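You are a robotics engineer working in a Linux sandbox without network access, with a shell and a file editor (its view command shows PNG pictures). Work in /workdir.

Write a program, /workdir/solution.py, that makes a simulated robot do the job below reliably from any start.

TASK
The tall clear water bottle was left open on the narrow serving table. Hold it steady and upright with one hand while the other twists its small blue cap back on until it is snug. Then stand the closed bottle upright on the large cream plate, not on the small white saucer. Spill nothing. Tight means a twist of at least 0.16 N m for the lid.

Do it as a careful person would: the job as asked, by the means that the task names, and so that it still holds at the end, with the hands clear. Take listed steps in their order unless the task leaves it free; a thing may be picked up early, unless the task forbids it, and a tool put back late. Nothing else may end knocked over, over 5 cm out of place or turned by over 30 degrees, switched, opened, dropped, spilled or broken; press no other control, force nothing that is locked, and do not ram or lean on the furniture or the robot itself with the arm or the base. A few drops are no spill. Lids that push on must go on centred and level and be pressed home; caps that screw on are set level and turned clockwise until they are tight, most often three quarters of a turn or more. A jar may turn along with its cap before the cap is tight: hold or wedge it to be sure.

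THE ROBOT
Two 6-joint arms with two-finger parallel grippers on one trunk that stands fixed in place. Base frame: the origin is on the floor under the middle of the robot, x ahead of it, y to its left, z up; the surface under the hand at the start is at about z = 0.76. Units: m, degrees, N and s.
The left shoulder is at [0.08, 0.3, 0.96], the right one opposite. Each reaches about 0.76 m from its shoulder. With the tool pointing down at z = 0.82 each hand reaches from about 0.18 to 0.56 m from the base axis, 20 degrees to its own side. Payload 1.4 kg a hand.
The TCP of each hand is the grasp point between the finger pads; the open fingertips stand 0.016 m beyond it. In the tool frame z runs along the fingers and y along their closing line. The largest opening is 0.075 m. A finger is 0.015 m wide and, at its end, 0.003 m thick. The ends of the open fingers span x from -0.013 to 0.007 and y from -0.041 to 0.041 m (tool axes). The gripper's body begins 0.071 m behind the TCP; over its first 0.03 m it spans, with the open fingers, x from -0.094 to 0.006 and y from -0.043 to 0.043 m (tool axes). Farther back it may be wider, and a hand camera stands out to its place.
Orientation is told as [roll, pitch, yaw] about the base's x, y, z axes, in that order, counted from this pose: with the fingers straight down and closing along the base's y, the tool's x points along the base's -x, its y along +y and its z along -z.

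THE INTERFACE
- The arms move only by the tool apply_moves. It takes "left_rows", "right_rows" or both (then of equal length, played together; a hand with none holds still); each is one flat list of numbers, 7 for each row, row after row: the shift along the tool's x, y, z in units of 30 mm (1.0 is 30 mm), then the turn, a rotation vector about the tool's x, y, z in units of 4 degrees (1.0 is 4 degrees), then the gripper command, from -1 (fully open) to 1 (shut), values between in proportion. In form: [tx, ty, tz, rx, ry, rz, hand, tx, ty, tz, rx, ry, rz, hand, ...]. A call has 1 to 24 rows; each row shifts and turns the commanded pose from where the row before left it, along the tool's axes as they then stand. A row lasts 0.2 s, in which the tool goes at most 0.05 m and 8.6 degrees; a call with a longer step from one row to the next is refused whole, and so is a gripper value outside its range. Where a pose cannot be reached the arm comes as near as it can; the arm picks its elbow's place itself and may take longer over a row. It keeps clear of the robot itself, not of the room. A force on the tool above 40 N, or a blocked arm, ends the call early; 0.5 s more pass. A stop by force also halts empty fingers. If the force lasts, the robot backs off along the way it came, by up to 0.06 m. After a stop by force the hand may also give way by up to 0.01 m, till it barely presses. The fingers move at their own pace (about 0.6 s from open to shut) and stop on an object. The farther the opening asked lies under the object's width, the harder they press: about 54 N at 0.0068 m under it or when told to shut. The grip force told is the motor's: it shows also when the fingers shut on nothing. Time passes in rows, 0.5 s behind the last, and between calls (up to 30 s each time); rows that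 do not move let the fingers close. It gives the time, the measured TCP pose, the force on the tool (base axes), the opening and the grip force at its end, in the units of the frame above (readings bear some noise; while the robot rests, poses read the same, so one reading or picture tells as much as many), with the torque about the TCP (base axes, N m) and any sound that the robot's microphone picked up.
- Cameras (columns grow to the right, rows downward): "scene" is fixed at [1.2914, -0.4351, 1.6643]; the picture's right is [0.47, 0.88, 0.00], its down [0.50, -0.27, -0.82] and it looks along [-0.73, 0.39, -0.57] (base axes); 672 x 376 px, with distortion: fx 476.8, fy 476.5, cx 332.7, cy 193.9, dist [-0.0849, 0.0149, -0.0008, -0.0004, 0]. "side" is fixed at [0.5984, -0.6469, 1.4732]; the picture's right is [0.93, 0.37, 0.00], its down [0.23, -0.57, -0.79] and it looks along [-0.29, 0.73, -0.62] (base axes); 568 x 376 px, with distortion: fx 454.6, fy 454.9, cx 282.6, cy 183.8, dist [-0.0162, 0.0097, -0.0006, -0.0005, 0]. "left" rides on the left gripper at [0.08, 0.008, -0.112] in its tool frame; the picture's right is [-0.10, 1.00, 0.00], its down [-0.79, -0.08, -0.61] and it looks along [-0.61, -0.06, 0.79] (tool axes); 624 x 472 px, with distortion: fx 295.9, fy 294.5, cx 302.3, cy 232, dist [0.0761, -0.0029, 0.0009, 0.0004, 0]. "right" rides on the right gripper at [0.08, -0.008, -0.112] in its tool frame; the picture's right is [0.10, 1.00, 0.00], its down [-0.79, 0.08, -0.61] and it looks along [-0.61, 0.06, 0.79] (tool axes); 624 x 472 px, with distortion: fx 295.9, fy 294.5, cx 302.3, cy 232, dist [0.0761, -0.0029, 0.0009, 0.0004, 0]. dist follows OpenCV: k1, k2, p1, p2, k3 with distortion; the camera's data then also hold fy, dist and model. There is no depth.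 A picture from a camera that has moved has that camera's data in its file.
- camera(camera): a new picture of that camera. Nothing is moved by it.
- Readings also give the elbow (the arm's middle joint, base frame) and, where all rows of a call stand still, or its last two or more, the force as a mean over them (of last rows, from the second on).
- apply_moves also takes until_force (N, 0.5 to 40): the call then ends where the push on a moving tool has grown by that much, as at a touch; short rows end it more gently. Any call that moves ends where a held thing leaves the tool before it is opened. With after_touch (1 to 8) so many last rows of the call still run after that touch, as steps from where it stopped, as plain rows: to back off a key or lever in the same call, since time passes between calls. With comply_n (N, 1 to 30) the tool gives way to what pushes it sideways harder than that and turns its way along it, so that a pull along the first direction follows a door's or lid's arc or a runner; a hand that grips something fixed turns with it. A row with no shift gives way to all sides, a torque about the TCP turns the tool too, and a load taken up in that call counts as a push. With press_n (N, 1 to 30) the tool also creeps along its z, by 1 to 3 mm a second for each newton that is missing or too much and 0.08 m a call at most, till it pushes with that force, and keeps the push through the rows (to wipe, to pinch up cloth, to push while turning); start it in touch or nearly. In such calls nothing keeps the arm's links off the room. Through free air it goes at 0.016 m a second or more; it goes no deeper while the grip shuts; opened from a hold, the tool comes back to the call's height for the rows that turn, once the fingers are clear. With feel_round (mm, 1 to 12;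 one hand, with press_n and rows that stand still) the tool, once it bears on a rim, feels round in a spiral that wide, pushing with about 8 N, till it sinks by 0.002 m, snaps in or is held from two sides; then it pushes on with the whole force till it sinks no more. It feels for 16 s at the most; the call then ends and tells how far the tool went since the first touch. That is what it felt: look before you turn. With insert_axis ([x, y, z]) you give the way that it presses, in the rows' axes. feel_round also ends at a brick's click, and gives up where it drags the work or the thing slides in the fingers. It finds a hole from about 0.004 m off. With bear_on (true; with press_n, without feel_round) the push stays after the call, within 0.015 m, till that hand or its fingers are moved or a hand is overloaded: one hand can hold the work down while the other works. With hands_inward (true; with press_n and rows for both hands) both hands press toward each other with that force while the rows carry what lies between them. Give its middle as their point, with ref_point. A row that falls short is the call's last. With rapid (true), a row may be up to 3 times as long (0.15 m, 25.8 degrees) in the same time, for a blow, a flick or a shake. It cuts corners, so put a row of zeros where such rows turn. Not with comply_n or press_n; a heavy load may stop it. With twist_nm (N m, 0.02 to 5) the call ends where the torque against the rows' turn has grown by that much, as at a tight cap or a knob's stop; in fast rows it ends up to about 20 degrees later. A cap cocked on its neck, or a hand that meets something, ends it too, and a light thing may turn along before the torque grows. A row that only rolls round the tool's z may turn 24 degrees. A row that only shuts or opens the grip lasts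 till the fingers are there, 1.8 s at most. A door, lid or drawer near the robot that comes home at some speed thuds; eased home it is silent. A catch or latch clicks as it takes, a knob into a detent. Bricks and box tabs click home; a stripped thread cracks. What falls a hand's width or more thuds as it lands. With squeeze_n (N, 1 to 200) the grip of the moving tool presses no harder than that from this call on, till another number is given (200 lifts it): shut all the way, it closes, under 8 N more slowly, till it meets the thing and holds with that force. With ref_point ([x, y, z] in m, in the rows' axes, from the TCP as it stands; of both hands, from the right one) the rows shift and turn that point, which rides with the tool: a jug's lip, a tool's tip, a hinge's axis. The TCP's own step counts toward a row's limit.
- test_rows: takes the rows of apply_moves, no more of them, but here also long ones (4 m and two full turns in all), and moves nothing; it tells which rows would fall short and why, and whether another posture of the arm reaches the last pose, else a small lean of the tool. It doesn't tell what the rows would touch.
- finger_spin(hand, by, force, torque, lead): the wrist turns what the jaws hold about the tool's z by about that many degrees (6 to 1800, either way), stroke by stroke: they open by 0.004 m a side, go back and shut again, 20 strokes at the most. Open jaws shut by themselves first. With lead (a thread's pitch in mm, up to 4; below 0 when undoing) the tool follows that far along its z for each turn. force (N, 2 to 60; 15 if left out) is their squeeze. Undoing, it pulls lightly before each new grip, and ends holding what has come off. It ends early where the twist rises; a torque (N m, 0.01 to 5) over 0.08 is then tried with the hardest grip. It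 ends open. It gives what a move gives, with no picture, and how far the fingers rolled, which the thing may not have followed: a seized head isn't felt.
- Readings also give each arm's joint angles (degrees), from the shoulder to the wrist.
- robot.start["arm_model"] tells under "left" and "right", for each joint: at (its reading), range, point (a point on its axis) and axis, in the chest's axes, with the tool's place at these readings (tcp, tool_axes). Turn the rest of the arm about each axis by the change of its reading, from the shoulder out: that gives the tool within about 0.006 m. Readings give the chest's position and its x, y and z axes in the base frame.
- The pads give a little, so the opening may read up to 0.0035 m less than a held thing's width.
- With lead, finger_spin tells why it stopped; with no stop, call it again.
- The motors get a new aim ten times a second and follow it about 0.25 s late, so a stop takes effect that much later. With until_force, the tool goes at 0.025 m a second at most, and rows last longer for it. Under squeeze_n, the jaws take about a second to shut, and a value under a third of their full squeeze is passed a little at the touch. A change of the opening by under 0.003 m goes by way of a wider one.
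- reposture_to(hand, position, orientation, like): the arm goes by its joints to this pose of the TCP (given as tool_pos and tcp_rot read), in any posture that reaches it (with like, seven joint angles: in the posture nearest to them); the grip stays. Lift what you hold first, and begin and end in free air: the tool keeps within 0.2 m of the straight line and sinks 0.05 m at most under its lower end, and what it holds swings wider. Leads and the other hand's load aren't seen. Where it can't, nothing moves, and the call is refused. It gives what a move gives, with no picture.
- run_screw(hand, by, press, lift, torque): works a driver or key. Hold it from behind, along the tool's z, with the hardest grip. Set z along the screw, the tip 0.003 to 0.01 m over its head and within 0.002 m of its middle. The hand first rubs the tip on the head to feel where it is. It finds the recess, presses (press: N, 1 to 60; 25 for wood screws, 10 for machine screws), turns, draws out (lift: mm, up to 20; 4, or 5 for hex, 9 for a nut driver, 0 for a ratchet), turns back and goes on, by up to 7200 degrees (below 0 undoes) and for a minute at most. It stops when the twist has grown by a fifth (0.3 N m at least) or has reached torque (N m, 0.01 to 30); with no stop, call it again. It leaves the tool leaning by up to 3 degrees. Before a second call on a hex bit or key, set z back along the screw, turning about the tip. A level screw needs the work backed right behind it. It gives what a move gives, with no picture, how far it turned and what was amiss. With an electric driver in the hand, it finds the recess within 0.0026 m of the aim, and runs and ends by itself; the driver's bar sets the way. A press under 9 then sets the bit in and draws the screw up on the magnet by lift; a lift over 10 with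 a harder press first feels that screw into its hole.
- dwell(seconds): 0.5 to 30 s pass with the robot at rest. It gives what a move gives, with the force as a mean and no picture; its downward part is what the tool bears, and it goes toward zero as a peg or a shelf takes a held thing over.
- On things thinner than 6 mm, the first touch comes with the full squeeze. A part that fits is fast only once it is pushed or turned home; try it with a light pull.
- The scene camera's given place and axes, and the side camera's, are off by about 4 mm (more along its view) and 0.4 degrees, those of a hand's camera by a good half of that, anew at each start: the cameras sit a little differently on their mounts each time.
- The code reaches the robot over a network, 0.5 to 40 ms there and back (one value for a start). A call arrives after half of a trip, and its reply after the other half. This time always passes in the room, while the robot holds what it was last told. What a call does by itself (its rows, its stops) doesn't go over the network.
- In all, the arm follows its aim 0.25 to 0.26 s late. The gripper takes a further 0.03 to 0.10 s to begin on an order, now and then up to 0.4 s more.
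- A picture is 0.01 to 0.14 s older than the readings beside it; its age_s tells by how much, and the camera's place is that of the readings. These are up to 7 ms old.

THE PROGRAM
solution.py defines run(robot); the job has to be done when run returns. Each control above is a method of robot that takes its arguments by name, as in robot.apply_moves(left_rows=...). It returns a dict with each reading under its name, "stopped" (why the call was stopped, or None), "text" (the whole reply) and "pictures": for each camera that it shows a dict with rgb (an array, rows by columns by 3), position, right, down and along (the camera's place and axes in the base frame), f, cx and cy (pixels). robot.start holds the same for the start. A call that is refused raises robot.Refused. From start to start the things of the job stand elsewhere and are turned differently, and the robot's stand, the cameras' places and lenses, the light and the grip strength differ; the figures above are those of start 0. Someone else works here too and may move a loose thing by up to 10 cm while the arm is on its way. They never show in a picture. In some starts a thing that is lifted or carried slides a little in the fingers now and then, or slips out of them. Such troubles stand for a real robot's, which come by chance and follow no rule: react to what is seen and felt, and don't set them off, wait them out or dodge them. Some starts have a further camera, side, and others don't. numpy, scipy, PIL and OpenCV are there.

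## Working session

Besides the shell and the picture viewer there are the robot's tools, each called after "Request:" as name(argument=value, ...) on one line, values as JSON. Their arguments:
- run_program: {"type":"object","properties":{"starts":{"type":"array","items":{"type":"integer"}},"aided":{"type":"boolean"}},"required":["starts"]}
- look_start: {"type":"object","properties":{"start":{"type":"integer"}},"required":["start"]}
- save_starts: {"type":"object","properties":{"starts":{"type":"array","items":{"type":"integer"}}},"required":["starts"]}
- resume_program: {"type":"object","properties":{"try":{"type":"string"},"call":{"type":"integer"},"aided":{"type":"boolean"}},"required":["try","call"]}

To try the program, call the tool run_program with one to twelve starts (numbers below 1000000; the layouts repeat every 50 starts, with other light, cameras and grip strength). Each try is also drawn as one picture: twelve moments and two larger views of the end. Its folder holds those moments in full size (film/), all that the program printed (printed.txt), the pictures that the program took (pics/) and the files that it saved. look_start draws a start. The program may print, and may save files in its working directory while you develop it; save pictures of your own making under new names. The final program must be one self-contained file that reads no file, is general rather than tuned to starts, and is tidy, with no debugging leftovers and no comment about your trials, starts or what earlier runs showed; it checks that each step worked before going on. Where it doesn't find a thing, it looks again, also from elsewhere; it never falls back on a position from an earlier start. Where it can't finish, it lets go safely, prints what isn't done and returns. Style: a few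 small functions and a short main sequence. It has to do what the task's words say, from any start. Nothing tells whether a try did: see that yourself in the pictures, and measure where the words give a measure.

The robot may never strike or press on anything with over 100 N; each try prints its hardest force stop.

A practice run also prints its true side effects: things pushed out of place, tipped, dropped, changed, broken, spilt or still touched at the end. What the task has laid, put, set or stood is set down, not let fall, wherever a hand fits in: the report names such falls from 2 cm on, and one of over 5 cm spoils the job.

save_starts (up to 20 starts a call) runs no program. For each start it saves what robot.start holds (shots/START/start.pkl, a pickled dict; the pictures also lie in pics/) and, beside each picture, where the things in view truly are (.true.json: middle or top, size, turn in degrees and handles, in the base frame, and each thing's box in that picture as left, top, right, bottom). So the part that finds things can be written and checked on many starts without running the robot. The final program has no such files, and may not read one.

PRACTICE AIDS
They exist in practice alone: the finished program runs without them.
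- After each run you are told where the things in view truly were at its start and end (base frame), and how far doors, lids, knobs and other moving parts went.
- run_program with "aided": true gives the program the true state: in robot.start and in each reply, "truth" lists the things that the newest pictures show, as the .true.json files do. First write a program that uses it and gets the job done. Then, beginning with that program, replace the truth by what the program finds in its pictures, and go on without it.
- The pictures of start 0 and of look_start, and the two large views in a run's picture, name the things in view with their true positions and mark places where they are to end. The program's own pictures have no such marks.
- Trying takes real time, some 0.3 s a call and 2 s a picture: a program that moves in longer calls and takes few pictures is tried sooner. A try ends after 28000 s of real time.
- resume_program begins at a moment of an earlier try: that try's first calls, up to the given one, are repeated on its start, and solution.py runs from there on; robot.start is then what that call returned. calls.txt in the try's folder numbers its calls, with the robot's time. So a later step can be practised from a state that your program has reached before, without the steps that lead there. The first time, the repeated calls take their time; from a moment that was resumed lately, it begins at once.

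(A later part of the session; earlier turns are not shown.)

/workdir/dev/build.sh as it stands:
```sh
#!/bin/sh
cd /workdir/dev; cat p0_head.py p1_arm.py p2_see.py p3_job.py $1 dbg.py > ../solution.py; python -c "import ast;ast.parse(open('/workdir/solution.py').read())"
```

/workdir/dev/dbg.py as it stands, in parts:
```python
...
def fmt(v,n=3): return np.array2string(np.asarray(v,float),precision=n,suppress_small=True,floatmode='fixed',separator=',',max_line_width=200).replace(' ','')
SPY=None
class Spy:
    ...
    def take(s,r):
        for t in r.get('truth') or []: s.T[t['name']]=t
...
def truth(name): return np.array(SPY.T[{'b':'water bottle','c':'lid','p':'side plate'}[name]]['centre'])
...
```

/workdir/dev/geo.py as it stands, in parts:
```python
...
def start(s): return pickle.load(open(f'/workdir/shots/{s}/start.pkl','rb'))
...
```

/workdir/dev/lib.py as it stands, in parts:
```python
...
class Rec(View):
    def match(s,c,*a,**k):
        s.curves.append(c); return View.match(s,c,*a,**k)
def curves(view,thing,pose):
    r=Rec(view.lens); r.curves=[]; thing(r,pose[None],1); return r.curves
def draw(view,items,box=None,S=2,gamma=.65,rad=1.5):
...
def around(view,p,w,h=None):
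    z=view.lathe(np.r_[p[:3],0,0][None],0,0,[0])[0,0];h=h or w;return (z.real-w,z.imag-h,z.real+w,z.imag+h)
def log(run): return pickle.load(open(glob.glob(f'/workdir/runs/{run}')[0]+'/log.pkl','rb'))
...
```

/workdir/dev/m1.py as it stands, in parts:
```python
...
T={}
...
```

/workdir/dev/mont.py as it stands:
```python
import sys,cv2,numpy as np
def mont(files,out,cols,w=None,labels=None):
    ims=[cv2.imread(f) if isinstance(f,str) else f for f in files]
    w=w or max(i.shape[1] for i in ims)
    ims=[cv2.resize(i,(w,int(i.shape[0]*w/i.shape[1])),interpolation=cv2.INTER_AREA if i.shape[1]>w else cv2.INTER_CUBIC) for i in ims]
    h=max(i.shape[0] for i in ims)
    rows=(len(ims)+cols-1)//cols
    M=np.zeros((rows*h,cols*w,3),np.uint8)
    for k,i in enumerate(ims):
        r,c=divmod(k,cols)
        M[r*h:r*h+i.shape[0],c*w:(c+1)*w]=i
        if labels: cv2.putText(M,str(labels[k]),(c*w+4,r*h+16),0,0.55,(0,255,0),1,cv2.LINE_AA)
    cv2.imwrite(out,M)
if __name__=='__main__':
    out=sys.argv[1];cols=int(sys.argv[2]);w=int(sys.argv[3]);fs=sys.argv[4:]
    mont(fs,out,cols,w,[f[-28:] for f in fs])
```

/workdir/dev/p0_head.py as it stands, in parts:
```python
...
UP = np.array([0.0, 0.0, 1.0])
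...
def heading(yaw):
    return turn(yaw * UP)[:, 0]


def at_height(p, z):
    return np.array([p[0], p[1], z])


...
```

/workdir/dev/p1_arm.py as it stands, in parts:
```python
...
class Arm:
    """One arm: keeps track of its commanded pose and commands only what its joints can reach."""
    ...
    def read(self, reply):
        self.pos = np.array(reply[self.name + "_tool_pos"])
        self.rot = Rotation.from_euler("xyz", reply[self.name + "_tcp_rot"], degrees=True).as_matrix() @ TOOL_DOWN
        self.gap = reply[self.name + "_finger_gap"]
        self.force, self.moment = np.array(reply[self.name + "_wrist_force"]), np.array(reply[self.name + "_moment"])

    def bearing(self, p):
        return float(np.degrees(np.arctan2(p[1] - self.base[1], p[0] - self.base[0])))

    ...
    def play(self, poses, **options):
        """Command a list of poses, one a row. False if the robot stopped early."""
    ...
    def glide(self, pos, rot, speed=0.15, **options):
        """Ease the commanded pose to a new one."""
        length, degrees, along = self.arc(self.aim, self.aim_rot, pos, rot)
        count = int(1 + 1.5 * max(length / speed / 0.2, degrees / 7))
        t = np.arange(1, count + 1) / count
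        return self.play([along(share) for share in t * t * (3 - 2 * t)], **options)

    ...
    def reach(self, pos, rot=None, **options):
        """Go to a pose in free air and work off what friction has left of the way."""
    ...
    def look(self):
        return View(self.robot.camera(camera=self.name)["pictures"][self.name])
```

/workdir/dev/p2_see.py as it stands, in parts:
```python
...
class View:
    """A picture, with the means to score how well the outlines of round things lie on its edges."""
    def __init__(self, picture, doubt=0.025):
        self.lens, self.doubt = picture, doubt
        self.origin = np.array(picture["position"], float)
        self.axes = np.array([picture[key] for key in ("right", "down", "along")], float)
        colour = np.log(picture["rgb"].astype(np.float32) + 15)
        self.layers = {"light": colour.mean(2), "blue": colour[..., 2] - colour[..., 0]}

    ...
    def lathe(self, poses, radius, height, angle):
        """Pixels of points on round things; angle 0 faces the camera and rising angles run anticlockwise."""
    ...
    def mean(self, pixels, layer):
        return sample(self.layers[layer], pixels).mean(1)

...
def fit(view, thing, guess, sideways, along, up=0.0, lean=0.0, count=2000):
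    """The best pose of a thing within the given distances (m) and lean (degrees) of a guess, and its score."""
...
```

```bash
cd /workdir/dev; cat > e9.py <<'EOF'
def run(robot):
    robot.start.update(robot.dwell(seconds=.5))
    R=Arm(robot,'right');R.grip=1
    SPY.take(robot.dwell(seconds=.5));R.look()
    rot=R.rot;b=truth('b');yaw=R.bearing(b);u,v=heading(yaw),heading(yaw+90)
    for a,s in ((3,0),(-3,0),(0,3),(0,-3),(4,3),(-4,-3)):
        g=at_height(b,.985)+.001*(a*u+s*v)
        for i in range(2): R.reach(R.pos+g-truth('c'),rot,speed=.05)
        c0=truth('c');p0=R.pos;aim=R.aim;f0=R.force;t0=SPY.last['time']
        R.glide(aim-.007*UP,R.aim_rot,speed=.02)
        R.look()
        R.play([(R.aim,R.aim_rot)]*2,press_n=6,feel_round=6,insert_axis=[float(x) for x in R.aim_rot.T@-UP])
        c=truth('c')
        R.look()
        print((a,s),f"from {(c0-b)@u*1e3:.0f},{(c0-b)@v*1e3:.0f},z{c0[2]*1e3:.0f} |",f"{(c-b)@u*1e3:.0f},{(c-b)@v*1e3:.0f},z{c[2]*1e3:.0f} t{SPY.T['lid']['tilt']} F{R.force[2]-f0[2]:.0f}",fmt((truth('b')-b)*1e3,0),fmt((R.pos-p0)*1e3,1),round(SPY.last['time']-t0))
        R.aim,R.aim_rot=R.pos,R.rot
        R.glide(R.aim+.025*UP,R.aim_rot,speed=.03);print('  up',fmt((R.pos-R.aim)*1e3,1))
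EOF
./build.sh e9.py
```

```text
(no output)
```

Request:
resume_program(try="011_start105", call=74, aided=true)

```text
start 105: the program ran to its end; ended at 268 s after 76 calls; force stops 0; side effects: water bottle is still touched; water bottle/cap is still touched; picture: runs/017_start105/film.png
truly, at the start (base frame, m): water bottle middle [0.349, -0.174, 0.866], turned -25.0 degrees; side plate middle [0.471, 0.247, 0.77], turned -7.0 degrees; lid middle [0.409, -0.29, 0.766], turned -90.0 degrees
truly, at the end (base frame, m): water bottle middle [0.367, -0.146, 0.867], turned -19.0 degrees; side plate middle [0.471, 0.247, 0.77], turned -7.0 degrees; lid middle [0.337, -0.164, 0.933], turned -52.0 degrees
  TEXT 9 run 126.6 None ['the right tool went since the first touch: [-0.0015, 0.0002, -0.0012]']
(3, 0) from 3,-0,z985 | 4,1,z979 t4 F10 [-1.,-1.,0.] [-1.7,2.6,-6.9] 18
  up [-10.2,2.5,-20.4]
  TEXT 22 run 153.6 None ['the right tool went since the first touch: [-0.0022, -0.0011, -0.0027]']
(-3, 0) from -5,5,z982 | -7,4,z979 t3 F1 [-1.,-1.,0.] [-3.6,1.8,-2.9] 18
  up [-5.5,1.6,-20.8]
  TEXT 35 run 180.8 None ['the right tool went since the first touch: [-0.0001, -0.0002, -0.0005]']
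(0, 3) from -5,8,z981 | -5,7,z980 t2 F10 [1.,0.,0.] [-1.6,2.7,-0.4] 18
  up [4.0,1.9,-20.7]
  TEXT 48 run 207.8 None ['the right tool went since the first touch: [0.0021, 0.0016, -0.0002]']
(0, -3) from 2,-4,z980 | 4,-4,z980 t2 F10 [1.,1.,0.] [3.1,0.3,-1.7] 18
  up [10.6,5.1,-23.8]
  TEXT 61 run 235.3 None ['the right tool went since the first touch: [-0.0004, -0.0011, 0.0004]']
(4, 3) from 12,1,z979 | 10,2,z979 t2 F3 [0.,0.,-1.] [-2.3,-1.4,0.0] 18
  up [-17.0,-7.4,-13.9]
  TEXT 74 run 266.2 None ['the right tool went since the first touch: [-0.0017, -0.0023, -0.0043]']
(-4, -3) from -27,-3,z984 | -38,-3,z925 t15 F11 [-1.,-1.,0.] [-9.6,-3.8,-60.2] 21
  up [3.4,1.8,-15.6]
```

Request:
resume_program(try="011_start102", call=110, aided=true)

```text
start 102: the program ran to its end; ended at 331 s after 80 calls; force stops 0; side effects: water bottle is still touched; water bottle/cap is still touched; picture: runs/018_start102/film.png
truly, at the start (base frame, m): water bottle middle [0.504, -0.282, 0.866], turned 118.0 degrees; side plate middle [0.582, 0.335, 0.77], turned 47.0 degrees; lid middle [0.63, -0.293, 0.766], turned -90.0 degrees
truly, at the end (base frame, m): water bottle middle [0.504, -0.125, 0.867], turned 106.0 degrees; side plate middle [0.582, 0.335, 0.77], turned 47.0 degrees; lid middle [0.505, -0.123, 0.973], turned -78.0 degrees
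  TEXT 13 run 189.1 None ['the right tool went since the first touch: [0.0033, 0.0025, -0.0029]']
(3, 0) from 4,1,z984 | 8,2,z978 t9 F7 [1.,0.,0.] [2.7,1.1,-10.1] 19
  up [-4.3,-3.2,-24.2]
  TEXT 26 run 217.5 None ['the right tool went since the first touch: [0.0009, 0.0013, -0.0011]']
(-3, 0) from -3,-2,z974 | -1,-1,z973 t0 F11 [-2.,-2.,0.] [0.7,1.5,-4.1] 19
  up [0.4,0.3,-23.6]
  TEXT 39 run 244.9 None ['the right tool went since the first touch: [-0.0003, 0.0004, -0.001]']
(0, 3) from -2,1,z973 | -1,2,z973 t1 F11 [-2.,-1.,0.] [-0.9,0.7,-2.9] 18
  up [0.8,0.4,-23.7]
  TEXT 52 run 272.8 None ['the right tool went since the first touch: [0.0001, -0.0001, -0.0011]']
(0, -3) from -2,1,z973 | -2,-0,z973 t0 F7 [-2.,-1.,0.] [-2.1,2.3,-3.5] 19
  up [0.4,0.0,-24.0]
  TEXT 65 run 301.0 None ['the right tool went since the first touch: [-0.0005, -0.0002, -0.0011]']
(4, 3) from -0,2,z973 | -0,2,z973 t1 F13 [-1.,0.,0.] [-1.2,-0.2,-3.3] 19
  up [0.6,0.2,-23.7]
  TEXT 78 run 329.3 None ['the right tool went since the first touch: [0.0026, 0.0024, -0.001]']
(-4, -3) from -7,-1,z973 | -4,1,z973 t1 F10 [-4.,-2.,0.] [1.1,4.9,-4.2] 19
  up [0.3,0.0,-23.6]
```

```bash
cd /workdir/dev; cat > t13.py <<'EOF'
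from lib import *
def tr(r,n): return np.array([x for x in r['truth'] if x['name']==n][0]['centre'])
RR,H0,H1=.0162,-.018,-.0145
def neck_open(view, poses, blur):
    angle=np.r_[-125,-108,-90,np.linspace(-90,90,13),90,108,125]
    outline=view.lathe(poses,RR,np.r_[[H1]*3,[H0]*13,[H1]*3],angle)
    inner=view.lathe(poses,.0145,H1,np.linspace(-70,70,11))
    return .7*view.match(outline,'blue',blur)-.3*view.match(inner,'blue',blur)
if __name__=='__main__':
  ims=[];lab=[]
  for run,idx in (('015*',(1,2,4,6,8,12)),('016*',(0,2,4,6,8,12))):
    L=log(run)
    for i in idx:
        r=L[i][2];v=View(r['pictures']['right']);b=tr(r,'water bottle')+.1065*UP;c=tr(r,'lid')-.0065*UP
        pc,sc=fit(v,cap_lying,np.r_[c,0,0],.02,.02,.02,6)
        p,s=fit(v,neck_open,np.r_[pc[:3]+b-c,pc[3:]],.01,.01,.01,0)
        ims.append(draw(v,[(curves(v,neck_open,p),(0,255,0)),(curves(v,cap_lying,pc),(0,0,255))],around(v,pc[:3],55),S=5,gamma=.8,rad=1.5));lab.append(f'{run} {i} {sc:.2f} {s:.2f}')
        print(run,i,'%.2f %.2f'%(sc,s),'true',fmt((c-b)*1e3,0),'seen',fmt((pc-p)[:3]*1e3,1),'lean',fmt(np.degrees(pc[3:]),1))
  mont(ims,'o.png',4,480,lab)
EOF
timeout 200 python t13.py
```

```text
015* 1 0.92 0.89 true [0.,0.,7.] seen [4.9,-1.2,-4.4] lean [-2.6,8.2]
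015* 2 0.91 0.82 true [1.,1.,-7.] seen [1.1,-1.1,-10.0] lean [0.1,7.4]
015* 4 0.93 0.90 true [5.,2.,0.] seen [9.3,2.5,-10.9] lean [-4.5,6.4]
015* 6 0.92 0.89 true [0.,0.,-1.] seen [3.4,-0.1,-9.9] lean [-1.6,5.8]
015* 8 0.92 0.89 true [1.,4.,0.] seen [1.9,3.2,-7.2] lean [-0.9,5.6]
015* 12 0.93 0.91 true [6.,5.,0.] seen [8.6,5.5,-10.2] lean [-1.2,5.1]
016* 0 0.72 0.95 true [-12.,-9.,25.] seen [-7.7,-8.2,13.8] lean [9.7,3.7]
016* 2 0.74 0.91 true [2.,1.,0.] seen [-1.7,1.0,-19.5] lean [10.2,-1.4]
016* 4 0.74 0.92 true [3.,2.,0.] seen [-2.5,0.5,-18.9] lean [9.2,-1.0]
016* 6 0.72 0.89 true [-3.,0.,0.] seen [-4.2,1.3,-16.4] lean [8.4,-5.4]
016* 8 0.76 0.94 true [0.,2.,-7.] seen [2.2,1.0,-17.4] lean [-8.9,-3.1]
016* 12 0.70 0.95 true [6.,2.,0.] seen [-0.7,0.1,-18.9] lean [4.9,0.6]
```

View /workdir/dev/o.png

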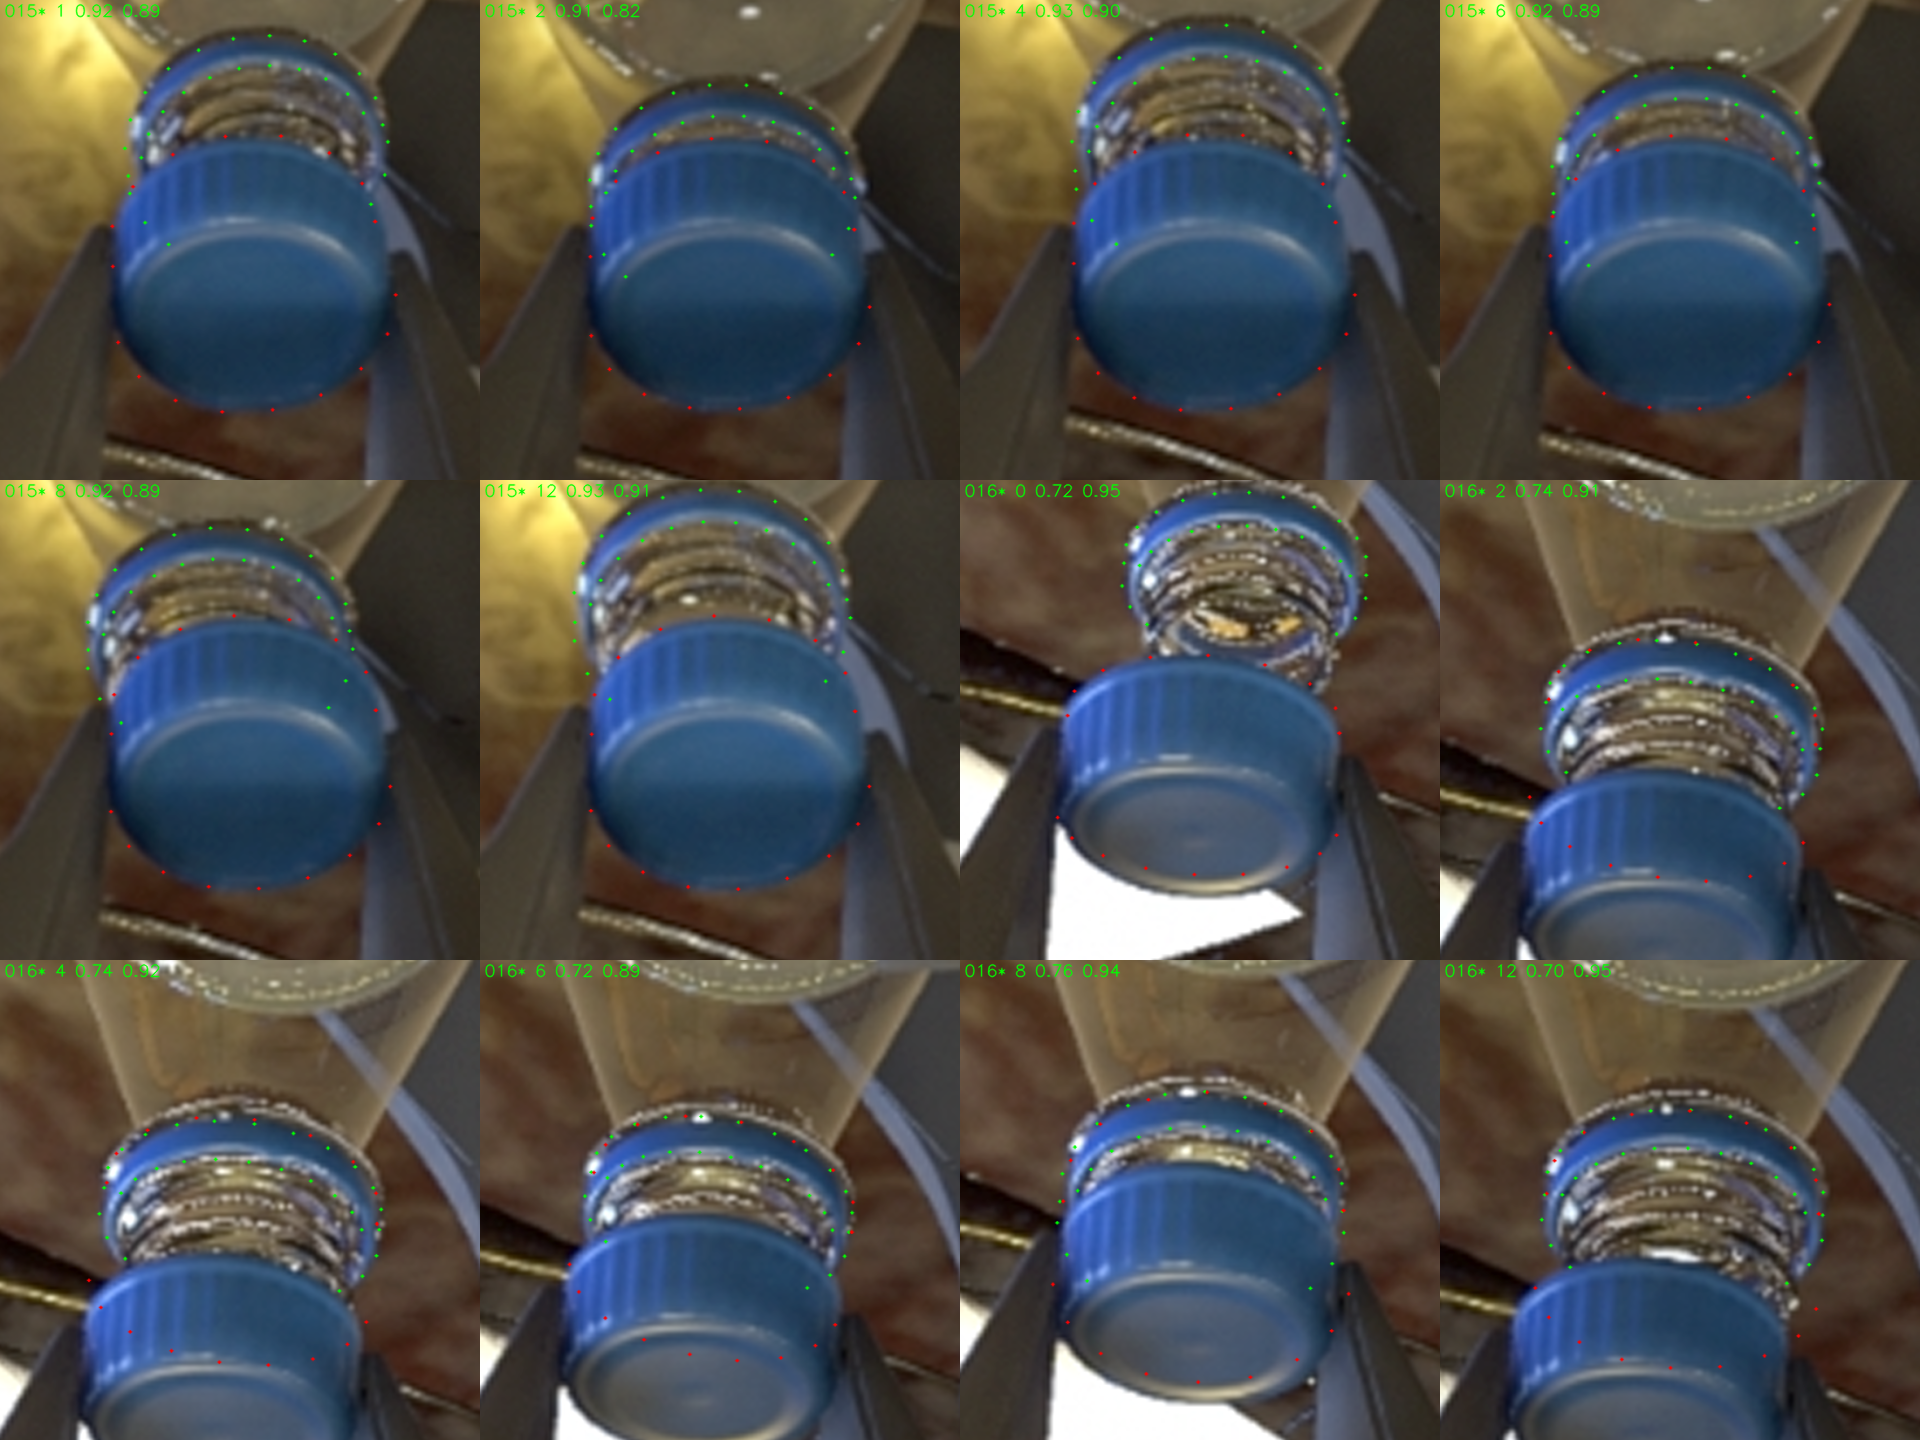

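```bash
cd /workdir/dev; cat > e10.py <<'EOF'
def run(robot):
    robot.start.update(robot.dwell(seconds=.5))
    R=Arm(robot,'right');R.grip=1
    SPY.take(robot.dwell(seconds=.5));R.look()
    rot=R.rot;b=truth('b');yaw=R.bearing(b);u,v=heading(yaw),heading(yaw+90)
    def st():
        c=truth('c');return f"{(c-b)@u*1e3:.0f},{(c-b)@v*1e3:.0f},z{c[2]*1e3-900:.0f}"
    for a,s in ((3,0),(-3,0),(0,3),(0,-3),(3,3),(-3,-3)):
        g=at_height(b,.987)+.001*(a*u+s*v)
        for i in range(2): R.reach(R.pos+g-truth('c'),rot,speed=.05)
        aim=R.aim-(truth('c')[2]-.980+.007)*UP;ar=R.aim_rot
        R.glide(aim,ar,speed=.02);print((a,s),st(),end=' : ')
        for k in range(5):
            for half in range(4):
                t=k+half/4+np.arange(1,4)/12
                R.play([(aim+(.002+.0016*x)*heading(yaw+360*x),ar) for x in t]);print(st(),end=' ')
                if truth('c')[2]<.976:break
            if truth('c')[2]<.976:break
            print('|',end=' ')
        print('t',SPY.T['lid']['tilt'],fmt((truth('b')-b)*1e3,0))
        R.glide(aim,ar,speed=.03);R.glide(aim+.025*UP,ar,speed=.03)
EOF
./build.sh e10.py
```

```text
(no output)
```

Request:
resume_program(try="011_start105", call=74, aided=true)

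```text
start 105: the program ran to its end; ended at 298 s after 168 calls; force stops 0; side effects: water bottle is still touched; water bottle/cap is still touched; picture: runs/019_start105/film.png
truly, at the start (base frame, m): water bottle middle [0.349, -0.174, 0.866], turned -25.0 degrees; side plate middle [0.471, 0.247, 0.77], turned -7.0 degrees; lid middle [0.409, -0.29, 0.766], turned -90.0 degrees
truly, at the end (base frame, m): water bottle middle [0.366, -0.146, 0.867], turned -19.0 degrees; side plate middle [0.471, 0.247, 0.77], turned -7.0 degrees; lid middle [0.368, -0.153, 0.999], turned -64.0 degrees
(3, 0) 4,1,z80 : 4,1,z80 4,1,z80 4,1,z80 4,1,z80 | 4,1,z80 3,2,z80 3,2,z80 4,1,z80 | 4,1,z80 3,2,z80 3,2,z80 4,1,z80 | 4,1,z80 3,2,z80 3,2,z80 4,1,z80 | 4,1,z80 3,2,z80 3,1,z80 4,1,z80 | t 2 [-1.,0.,0.]
(-3, 0) -3,1,z80 : -3,1,z80 -3,1,z80 -3,1,z80 -3,1,z80 | -3,1,z80 -3,1,z80 -3,1,z80 -2,1,z80 | -1,2,z80 -3,1,z80 -2,1,z80 -2,1,z80 | -1,2,z80 -1,2,z79 -2,1,z80 -0,1,z80 | 0,2,z79 -0,1,z73 t 1 [-1.,0.,0.]
(0, 3) 0,3,z80 : 0,3,z80 0,3,z80 0,3,z80 0,3,z80 | 0,3,z80 0,3,z80 0,3,z80 0,3,z80 | 1,4,z80 1,4,z80 0,3,z80 1,3,z80 | 2,4,z80 1,4,z80 1,3,z80 1,3,z80 | 3,3,z80 2,4,z80 0,0,z75 t 2 [-1.,0.,0.]
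(0, -3) 2,-3,z80 : 2,-3,z80 2,-3,z80 2,-3,z80 2,-3,z80 | 2,-3,z80 2,-3,z80 2,-3,z80 2,-3,z79 | 2,-3,z79 1,-3,z80 1,-5,z79 1,-5,z79 | 1,-4,z79 1,-4,z80 -0,-7,z79 2,-8,z80 | 1,-6,z80 1,-6,z80 0,-8,z79 4,-8,z79 | t 2 [-1.,0.,0.]
(3, 3) 5,4,z80 : 5,4,z80 5,4,z80 5,4,z80 5,4,z80 | 5,4,z80 5,4,z80 5,4,z80 5,4,z80 | 6,5,z80 6,5,z80 5,4,z80 6,5,z80 | 8,6,z80 7,7,z80 6,6,z80 7,5,z80 | 8,7,z80 7,8,z80 8,6,z80 8,6,z80 | t 2 [-1.,0.,0.]
(-3, -3) -0,-3,z79 : -0,-3,z79 -0,-3,z79 -0,-3,z79 -0,-3,z79 | -0,-3,z79 -0,-3,z79 -1,-4,z79 -0,-4,z80 | -0,-4,z80 -0,-4,z80 -0,-5,z79 -0,-5,z79 | -0,-5,z80 -1,-5,z80 -2,-8,z79 3,-8,z79 | 3,-6,z80 1,-5,z80 -1,-7,z79 3,-7,z79 | t 2 [-1.,0.,0.]
```

Request:
resume_program(try="011_start102", call=110, aided=true)

```text
start 102: the program ran to its end; ended at 324 s after 140 calls; force stops 0; side effects: water bottle is still touched; water bottle/cap is still touched; picture: runs/020_start102/film.png
truly, at the start (base frame, m): water bottle middle [0.504, -0.282, 0.866], turned 118.0 degrees; side plate middle [0.582, 0.335, 0.77], turned 47.0 degrees; lid middle [0.63, -0.293, 0.766], turned -90.0 degrees
truly, at the end (base frame, m): water bottle middle [0.508, -0.123, 0.867], turned 106.0 degrees; side plate middle [0.582, 0.335, 0.77], turned 47.0 degrees; lid middle [0.508, -0.131, 0.999], turned -71.0 degrees
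(3, 0) 2,0,z80 : 2,0,z80 2,0,z80 2,0,z81 5,0,z84 | 4,2,z80 3,1,z80 2,-1,z82 7,-2,z83 | 6,3,z80 0,3,z79 2,-3,z84 8,-3,z83 | 7,4,z80 -1,4,z80 1,-5,z85 11,-2,z84 | 6,5,z80 -3,4,z80 1,-6,z83 12,-2,z83 | t 2 [0.,0.,0.]
(-3, 0) -2,-0,z80 : -2,-0,z80 -2,-0,z80 -2,-0,z80 1,-0,z77 | -0,2,z73 t 1 [0.,0.,0.]
(0, 3) -0,2,z73 : -0,2,z73 t 1 [0.,0.,0.]
(0, -3) -0,-3,z80 : -0,-3,z80 -0,-3,z80 1,-4,z80 2,-4,z80 | 2,-4,z80 2,-4,z80 2,-4,z80 2,-4,z80 | 2,-4,z80 2,-4,z80 2,-5,z80 4,-5,z80 | 4,-5,z80 4,-5,z81 4,-7,z80 7,-7,z80 | 6,-7,z80 5,-6,z81 5,-9,z80 7,-8,z80 | t 1 [0.,0.,0.]
(3, 3) 2,3,z80 : 2,3,z80 2,3,z80 2,3,z80 5,4,z80 | 5,4,z80 5,4,z80 5,4,z80 6,3,z80 | 6,4,z80 6,4,z80 4,3,z80 7,2,z80 | 8,4,z80 8,4,z80 5,1,z80 9,2,z80 | 9,5,z80 8,6,z80 3,-1,z80 12,1,z80 | t 1 [0.,0.,0.]
(-3, -3) -2,-2,z80 : -2,-2,z80 -2,-2,z80 -2,-2,z80 -2,-2,z80 | -2,-2,z80 -2,-2,z80 -1,-4,z80 -1,-4,z80 | -0,-3,z80 -1,-3,z80 -1,-4,z80 0,-4,z80 | 0,-4,z80 0,-4,z80 -1,-7,z80 3,-6,z80 | 3,-6,z80 2,-6,z81 1,-9,z80 6,-9,z80 | t 1 [0.,0.,0.]
```

```bash
cd /workdir/dev; cat > t14.py <<'EOF'
from lib import *
from t13 import tr
ims=[];lab=[]
for run,i in (('015*',4),('016*',4),('011_start128',25),('008_start24',None)):
    L=log(run);r=L[i][2] if i else [x for t,c,x in L if t=='over' and c=='right'][0]
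    v=View(r['pictures']['right']);rgb=r['pictures']['right']['rgb'].astype(np.float32)
    c=tr(r,'lid');z=around(v,c,70);x0,y0=int(z[0]),int(z[1])-15
    cr=lambda a:a[y0:y0+140,x0:x0+140]
    for name,a in (('rgb',rgb[...,::-1]),('log',128+100*v.layers['blue']),('lin',128+2*(rgb[...,2]-rgb[...,0])),('red',(np.log(rgb[...,0]+15)-2.7)*100)):
        a=np.clip(cr(a),0,255).astype(np.uint8)
        ims.append(cv2.resize(a if a.ndim==3 else np.dstack([a]*3),None,fx=3,fy=3,interpolation=cv2.INTER_NEAREST));lab.append(name)
mont(ims,'o.png',4,420,lab)
EOF
timeout 200 python t14.py
```

```text
(no output)
```

View /workdir/dev/o.png

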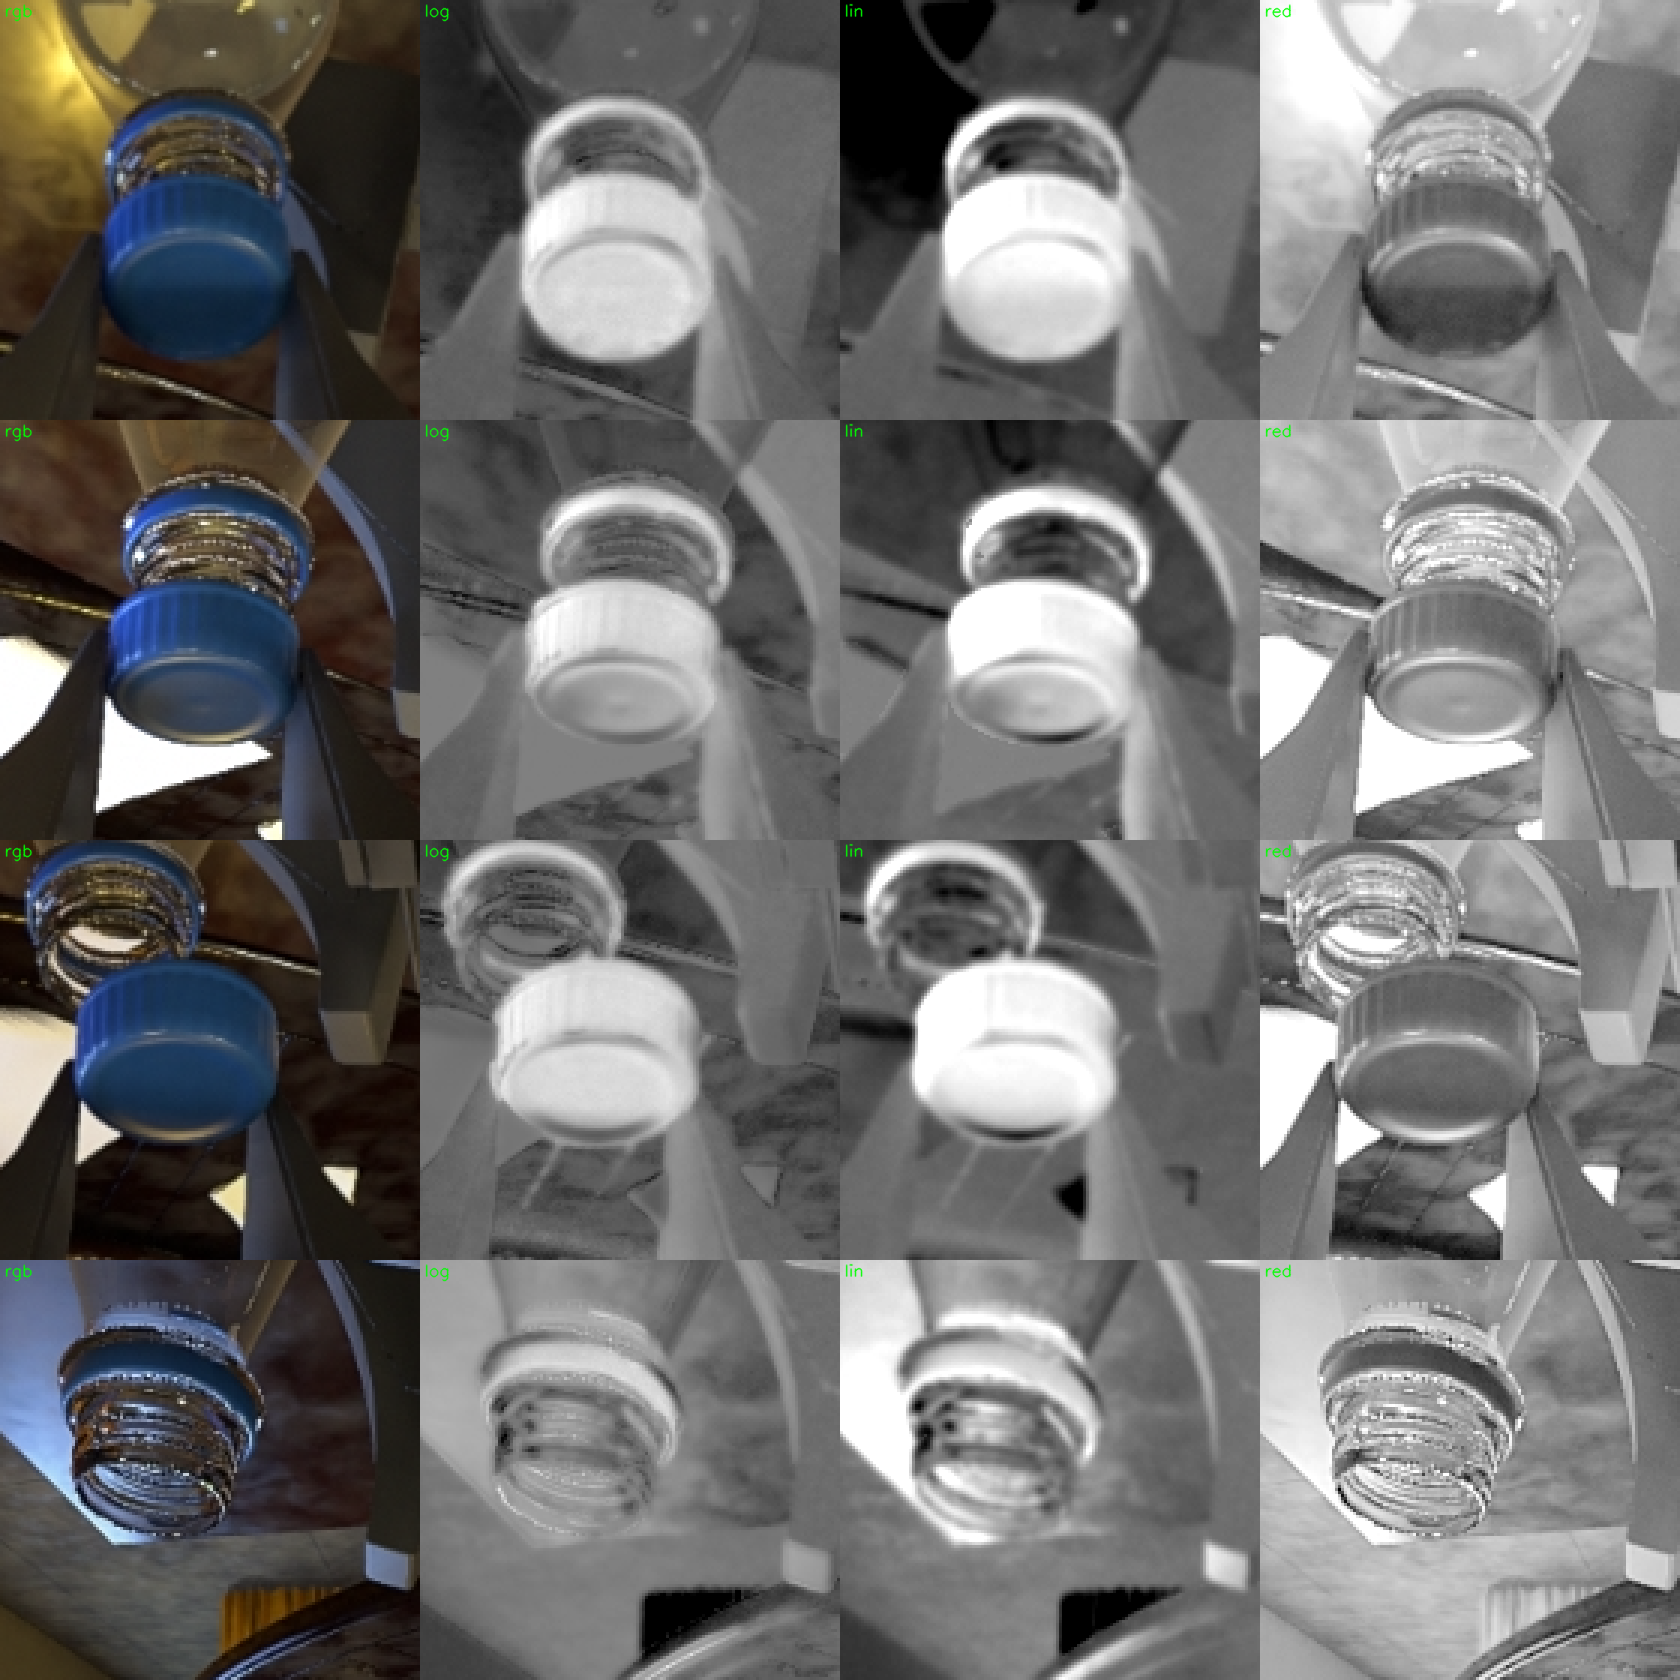

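```bash
cd /workdir/dev; python - <<'EOF'
s=open('p2_see.py').read()
s=s.replace('''        colour = np.log(picture["rgb"].astype(np.float32) + 15)
        self.layers = {"light": colour.mean(2), "blue": colour[..., 2] - colour[..., 0]}''','''        rgb = picture["rgb"].astype(np.float32)
        colour = np.log(rgb + 15)
        self.layers = {"light": colour.mean(2), "blue": colour[..., 2] - colour[..., 0], "tint": (rgb[..., 2] - rgb[..., 0]) / 100}''')
open('p2_see.py','w').write(s)
EOF
cat > t13.py <<'EOF'
from lib import *
def tr(r,n): return np.array([x for x in r['truth'] if x['name']==n][0]['centre'])
P=dict(RR=.0158,H0=-.018,H1=-.0145,RI=.0138,CR=.0158,CH=.0125,F=.15)
def neck_open(view, poses, blur):
    angle=np.r_[-115,-100,np.linspace(-90,90,15),100,115]
    outline=view.lathe(poses,P['RR'],np.r_[[P['H1']]*2,[P['H0']]*15,[P['H1']]*2],angle)
    inner=view.lathe(poses,P['RI'],P['H1'],np.linspace(-100,100,17))
    return (view.match(outline,'tint',blur,faint=P['F'])-view.match(inner,'tint',blur,faint=P['F']))/2
def cap_held(view,poses,blur):
    angle = np.r_[np.linspace(-85, 85, 13), 85,85,np.linspace(85, 275, 9), -85,-85,-85]
    h=P['CH']
    outline = view.lathe(poses, P['CR'], np.r_[[0] * 13, h/3,2*h/3,[h] * 9, 2*h/3,h/3,0], angle)
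    return view.match(outline, "tint", blur, faint=P['F'])
if __name__=='__main__':
  ims=[];lab=[]
  for run,idx in (('015*',range(19)),('016*',range(19))):
    L=log(run);r=L[0][2];v=View(r['pictures']['right']);c=tr(r,'lid')-.0065*UP
    pos=lambda r:np.array(r['reply']['right_tool_pos'])
    pc,sc=fit(v,cap_held,np.r_[c,0,0],.015,.015,.015,6);off=pc-np.r_[pos(r),0,0]
    for i in idx:
        r=L[i][2];v=View(r['pictures']['right']);b=tr(r,'water bottle')+.1065*UP;c=tr(r,'lid')-.0065*UP
        pc,sc=fit(v,cap_held,np.r_[pos(r),0,0]+off,.003,.003,.003,2,count=500)
        p,s=fit(v,neck_open,np.r_[pc[:3]+b-c,pc[3:]],.01,.01,.01,0,count=1000)
        if i in(1,2,4,6,8,12): ims.append(draw(v,[(curves(v,neck_open,p),(0,255,0)),(curves(v,cap_held,pc),(0,0,255))],around(v,pc[:3],55),S=5,gamma=.8,rad=1.5));lab.append(f'{run} {i} {sc:.2f} {s:.2f}')
        print(run,i,'%.2f %.2f'%(sc,s),'true',fmt((c-b)*1e3,0),'err',fmt(((pc-p)[:3]-c+b)*1e3,1),'lean',fmt(np.degrees(pc[3:]),1),'off',fmt((pc[:3]-pos(r))*1e3,1))
  mont(ims,'o.png',4,480,lab)
EOF
timeout 300 python t13.py
```

```text
015* 0 0.70 0.64 true [-9.,-8.,27.] err [3.4,1.4,-8.9] lean [-0.2,-0.4] off [3.8,0.3,-22.0]
015* 1 0.66 0.62 true [0.,0.,7.] err [3.5,1.0,-8.9] lean [-0.6,1.7] off [3.6,-0.4,-21.7]
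015* 2 0.61 0.46 true [1.,1.,-7.] err [1.3,0.1,-3.6] lean [-1.5,1.6] off [5.0,-0.0,-22.5]
015* 3 0.68 0.67 true [3.,2.,7.] err [2.9,3.0,-9.9] lean [-0.5,-0.3] off [4.4,0.3,-22.5]
015* 4 0.66 0.66 true [5.,2.,0.] err [3.7,3.5,-10.5] lean [-2.0,-0.9] off [5.2,0.5,-22.4]
015* 5 0.66 0.59 true [-2.,-1.,7.] err [1.5,2.2,-8.4] lean [1.2,-0.2] off [3.3,-0.2,-21.5]
015* 6 0.65 0.55 true [0.,0.,-1.] err [3.6,2.5,-9.3] lean [-1.4,-0.6] off [4.5,0.4,-22.1]
015* 7 0.68 0.63 true [0.,3.,8.] err [2.0,2.4,-9.5] lean [0.2,0.2] off [4.2,0.3,-22.1]
015* 8 0.66 0.59 true [1.,4.,0.] err [2.2,2.0,-8.7] lean [-1.0,-0.4] off [4.3,0.1,-21.9]
015* 9 0.71 0.62 true [2.,-2.,5.] err [3.5,2.2,-8.4] lean [-0.8,-0.1] off [4.2,-0.0,-22.6]
015* 10 0.65 0.55 true [2.,-3.,0.] err [5.4,3.8,-12.6] lean [-2.5,0.5] off [4.8,0.3,-22.2]
015* 11 0.67 0.65 true [3.,3.,7.] err [3.4,2.5,-8.3] lean [-0.7,-0.6] off [4.2,0.0,-22.5]
015* 12 0.69 0.69 true [6.,5.,0.] err [2.5,1.8,-8.8] lean [-1.9,0.9] off [4.6,0.2,-22.1]
015* 13 0.67 0.57 true [-3.,-3.,7.] err [2.4,1.3,-7.8] lean [0.4,1.1] off [4.1,-0.4,-22.2]
015* 14 0.55 0.44 true [-2.,-3.,-1.] err [-2.1,0.2,-6.9] lean [-2.2,-2.7] off [1.3,-1.2,-22.7]
015* 15 0.68 0.63 true [-1.,6.,8.] err [2.2,2.0,-8.5] lean [0.0,-0.1] off [3.6,-0.0,-21.6]
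015* 16 0.69 0.59 true [-1.,6.,0.] err [2.5,2.1,-7.6] lean [-1.3,-0.7] off [4.5,0.5,-21.8]
015* 17 0.69 0.66 true [6.,3.,5.] err [4.1,2.3,-9.7] lean [-1.9,0.9] off [4.9,0.1,-22.9]
015* 18 0.68 0.65 true [6.,2.,0.] err [4.2,2.2,-9.8] lean [-2.0,1.2] off [4.7,0.2,-22.2]
016* 0 0.60 0.76 true [-12.,-9.,25.] err [4.8,1.1,-10.1] lean [8.1,2.3] off [6.1,0.9,-23.6]
016* 1 0.61 0.74 true [0.,0.,2.] err [5.2,1.5,-9.4] lean [7.9,2.2] off [6.6,1.2,-23.4]
016* 2 0.56 0.73 true [2.,1.,0.] err [5.6,1.4,-9.0] lean [7.1,2.1] off [7.1,1.4,-23.5]
016* 3 0.59 0.74 true [3.,2.,7.] err [6.3,1.0,-9.8] lean [7.3,1.8] off [7.5,1.7,-24.0]
016* 4 0.61 0.76 true [3.,2.,0.] err [5.9,1.1,-9.3] lean [6.9,1.7] off [7.8,1.8,-23.6]
016* 5 0.61 0.72 true [-4.,-1.,7.] err [4.1,0.5,-8.0] lean [8.3,2.3] off [6.6,0.9,-23.2]
016* 6 0.57 0.72 true [-3.,0.,0.] err [5.5,0.8,-8.8] lean [7.4,1.8] off [6.5,1.1,-23.1]
016* 7 0.60 0.74 true [-1.,2.,7.] err [5.0,0.0,-9.7] lean [8.0,2.2] off [6.8,1.0,-23.3]
016* 8 0.58 0.68 true [0.,2.,-7.] err [0.4,-0.8,-4.1] lean [9.5,1.4] off [5.5,1.0,-22.2]
016* 9 0.60 0.76 true [1.,-3.,7.] err [5.0,-0.1,-9.8] lean [7.8,2.0] off [6.7,1.1,-23.9]
016* 10 0.56 0.68 true [2.,-4.,0.] err [4.1,-0.0,-7.9] lean [7.3,2.2] off [7.1,1.3,-23.2]
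016* 11 0.58 0.73 true [5.,1.,7.] err [5.5,0.1,-10.2] lean [8.2,1.6] off [7.4,1.4,-24.2]
016* 12 0.57 0.72 true [6.,2.,0.] err [4.9,0.1,-9.0] lean [7.0,2.0] off [7.5,1.3,-23.5]
016* 13 0.61 0.72 true [-5.,-2.,8.] err [4.1,0.2,-8.5] lean [8.1,2.2] off [6.6,1.1,-23.4]
016* 14 0.55 0.68 true [-4.,-2.,0.] err [5.3,1.2,-9.2] lean [6.4,1.8] off [7.5,1.2,-23.3]
016* 15 0.60 0.73 true [-2.,4.,8.] err [4.5,0.9,-9.5] lean [8.2,2.3] off [6.5,0.7,-23.2]
016* 16 0.59 0.71 true [-2.,4.,0.] err [5.6,1.5,-8.8] lean [6.2,2.0] off [7.4,1.5,-23.4]
016* 17 0.59 0.74 true [7.,2.,7.] err [5.0,1.1,-10.0] lean [8.0,2.3] off [7.0,1.2,-23.7]
016* 18 0.58 0.74 true [7.,2.,0.] err [4.2,0.7,-8.7] lean [6.4,1.7] off [6.6,1.2,-23.2]
```

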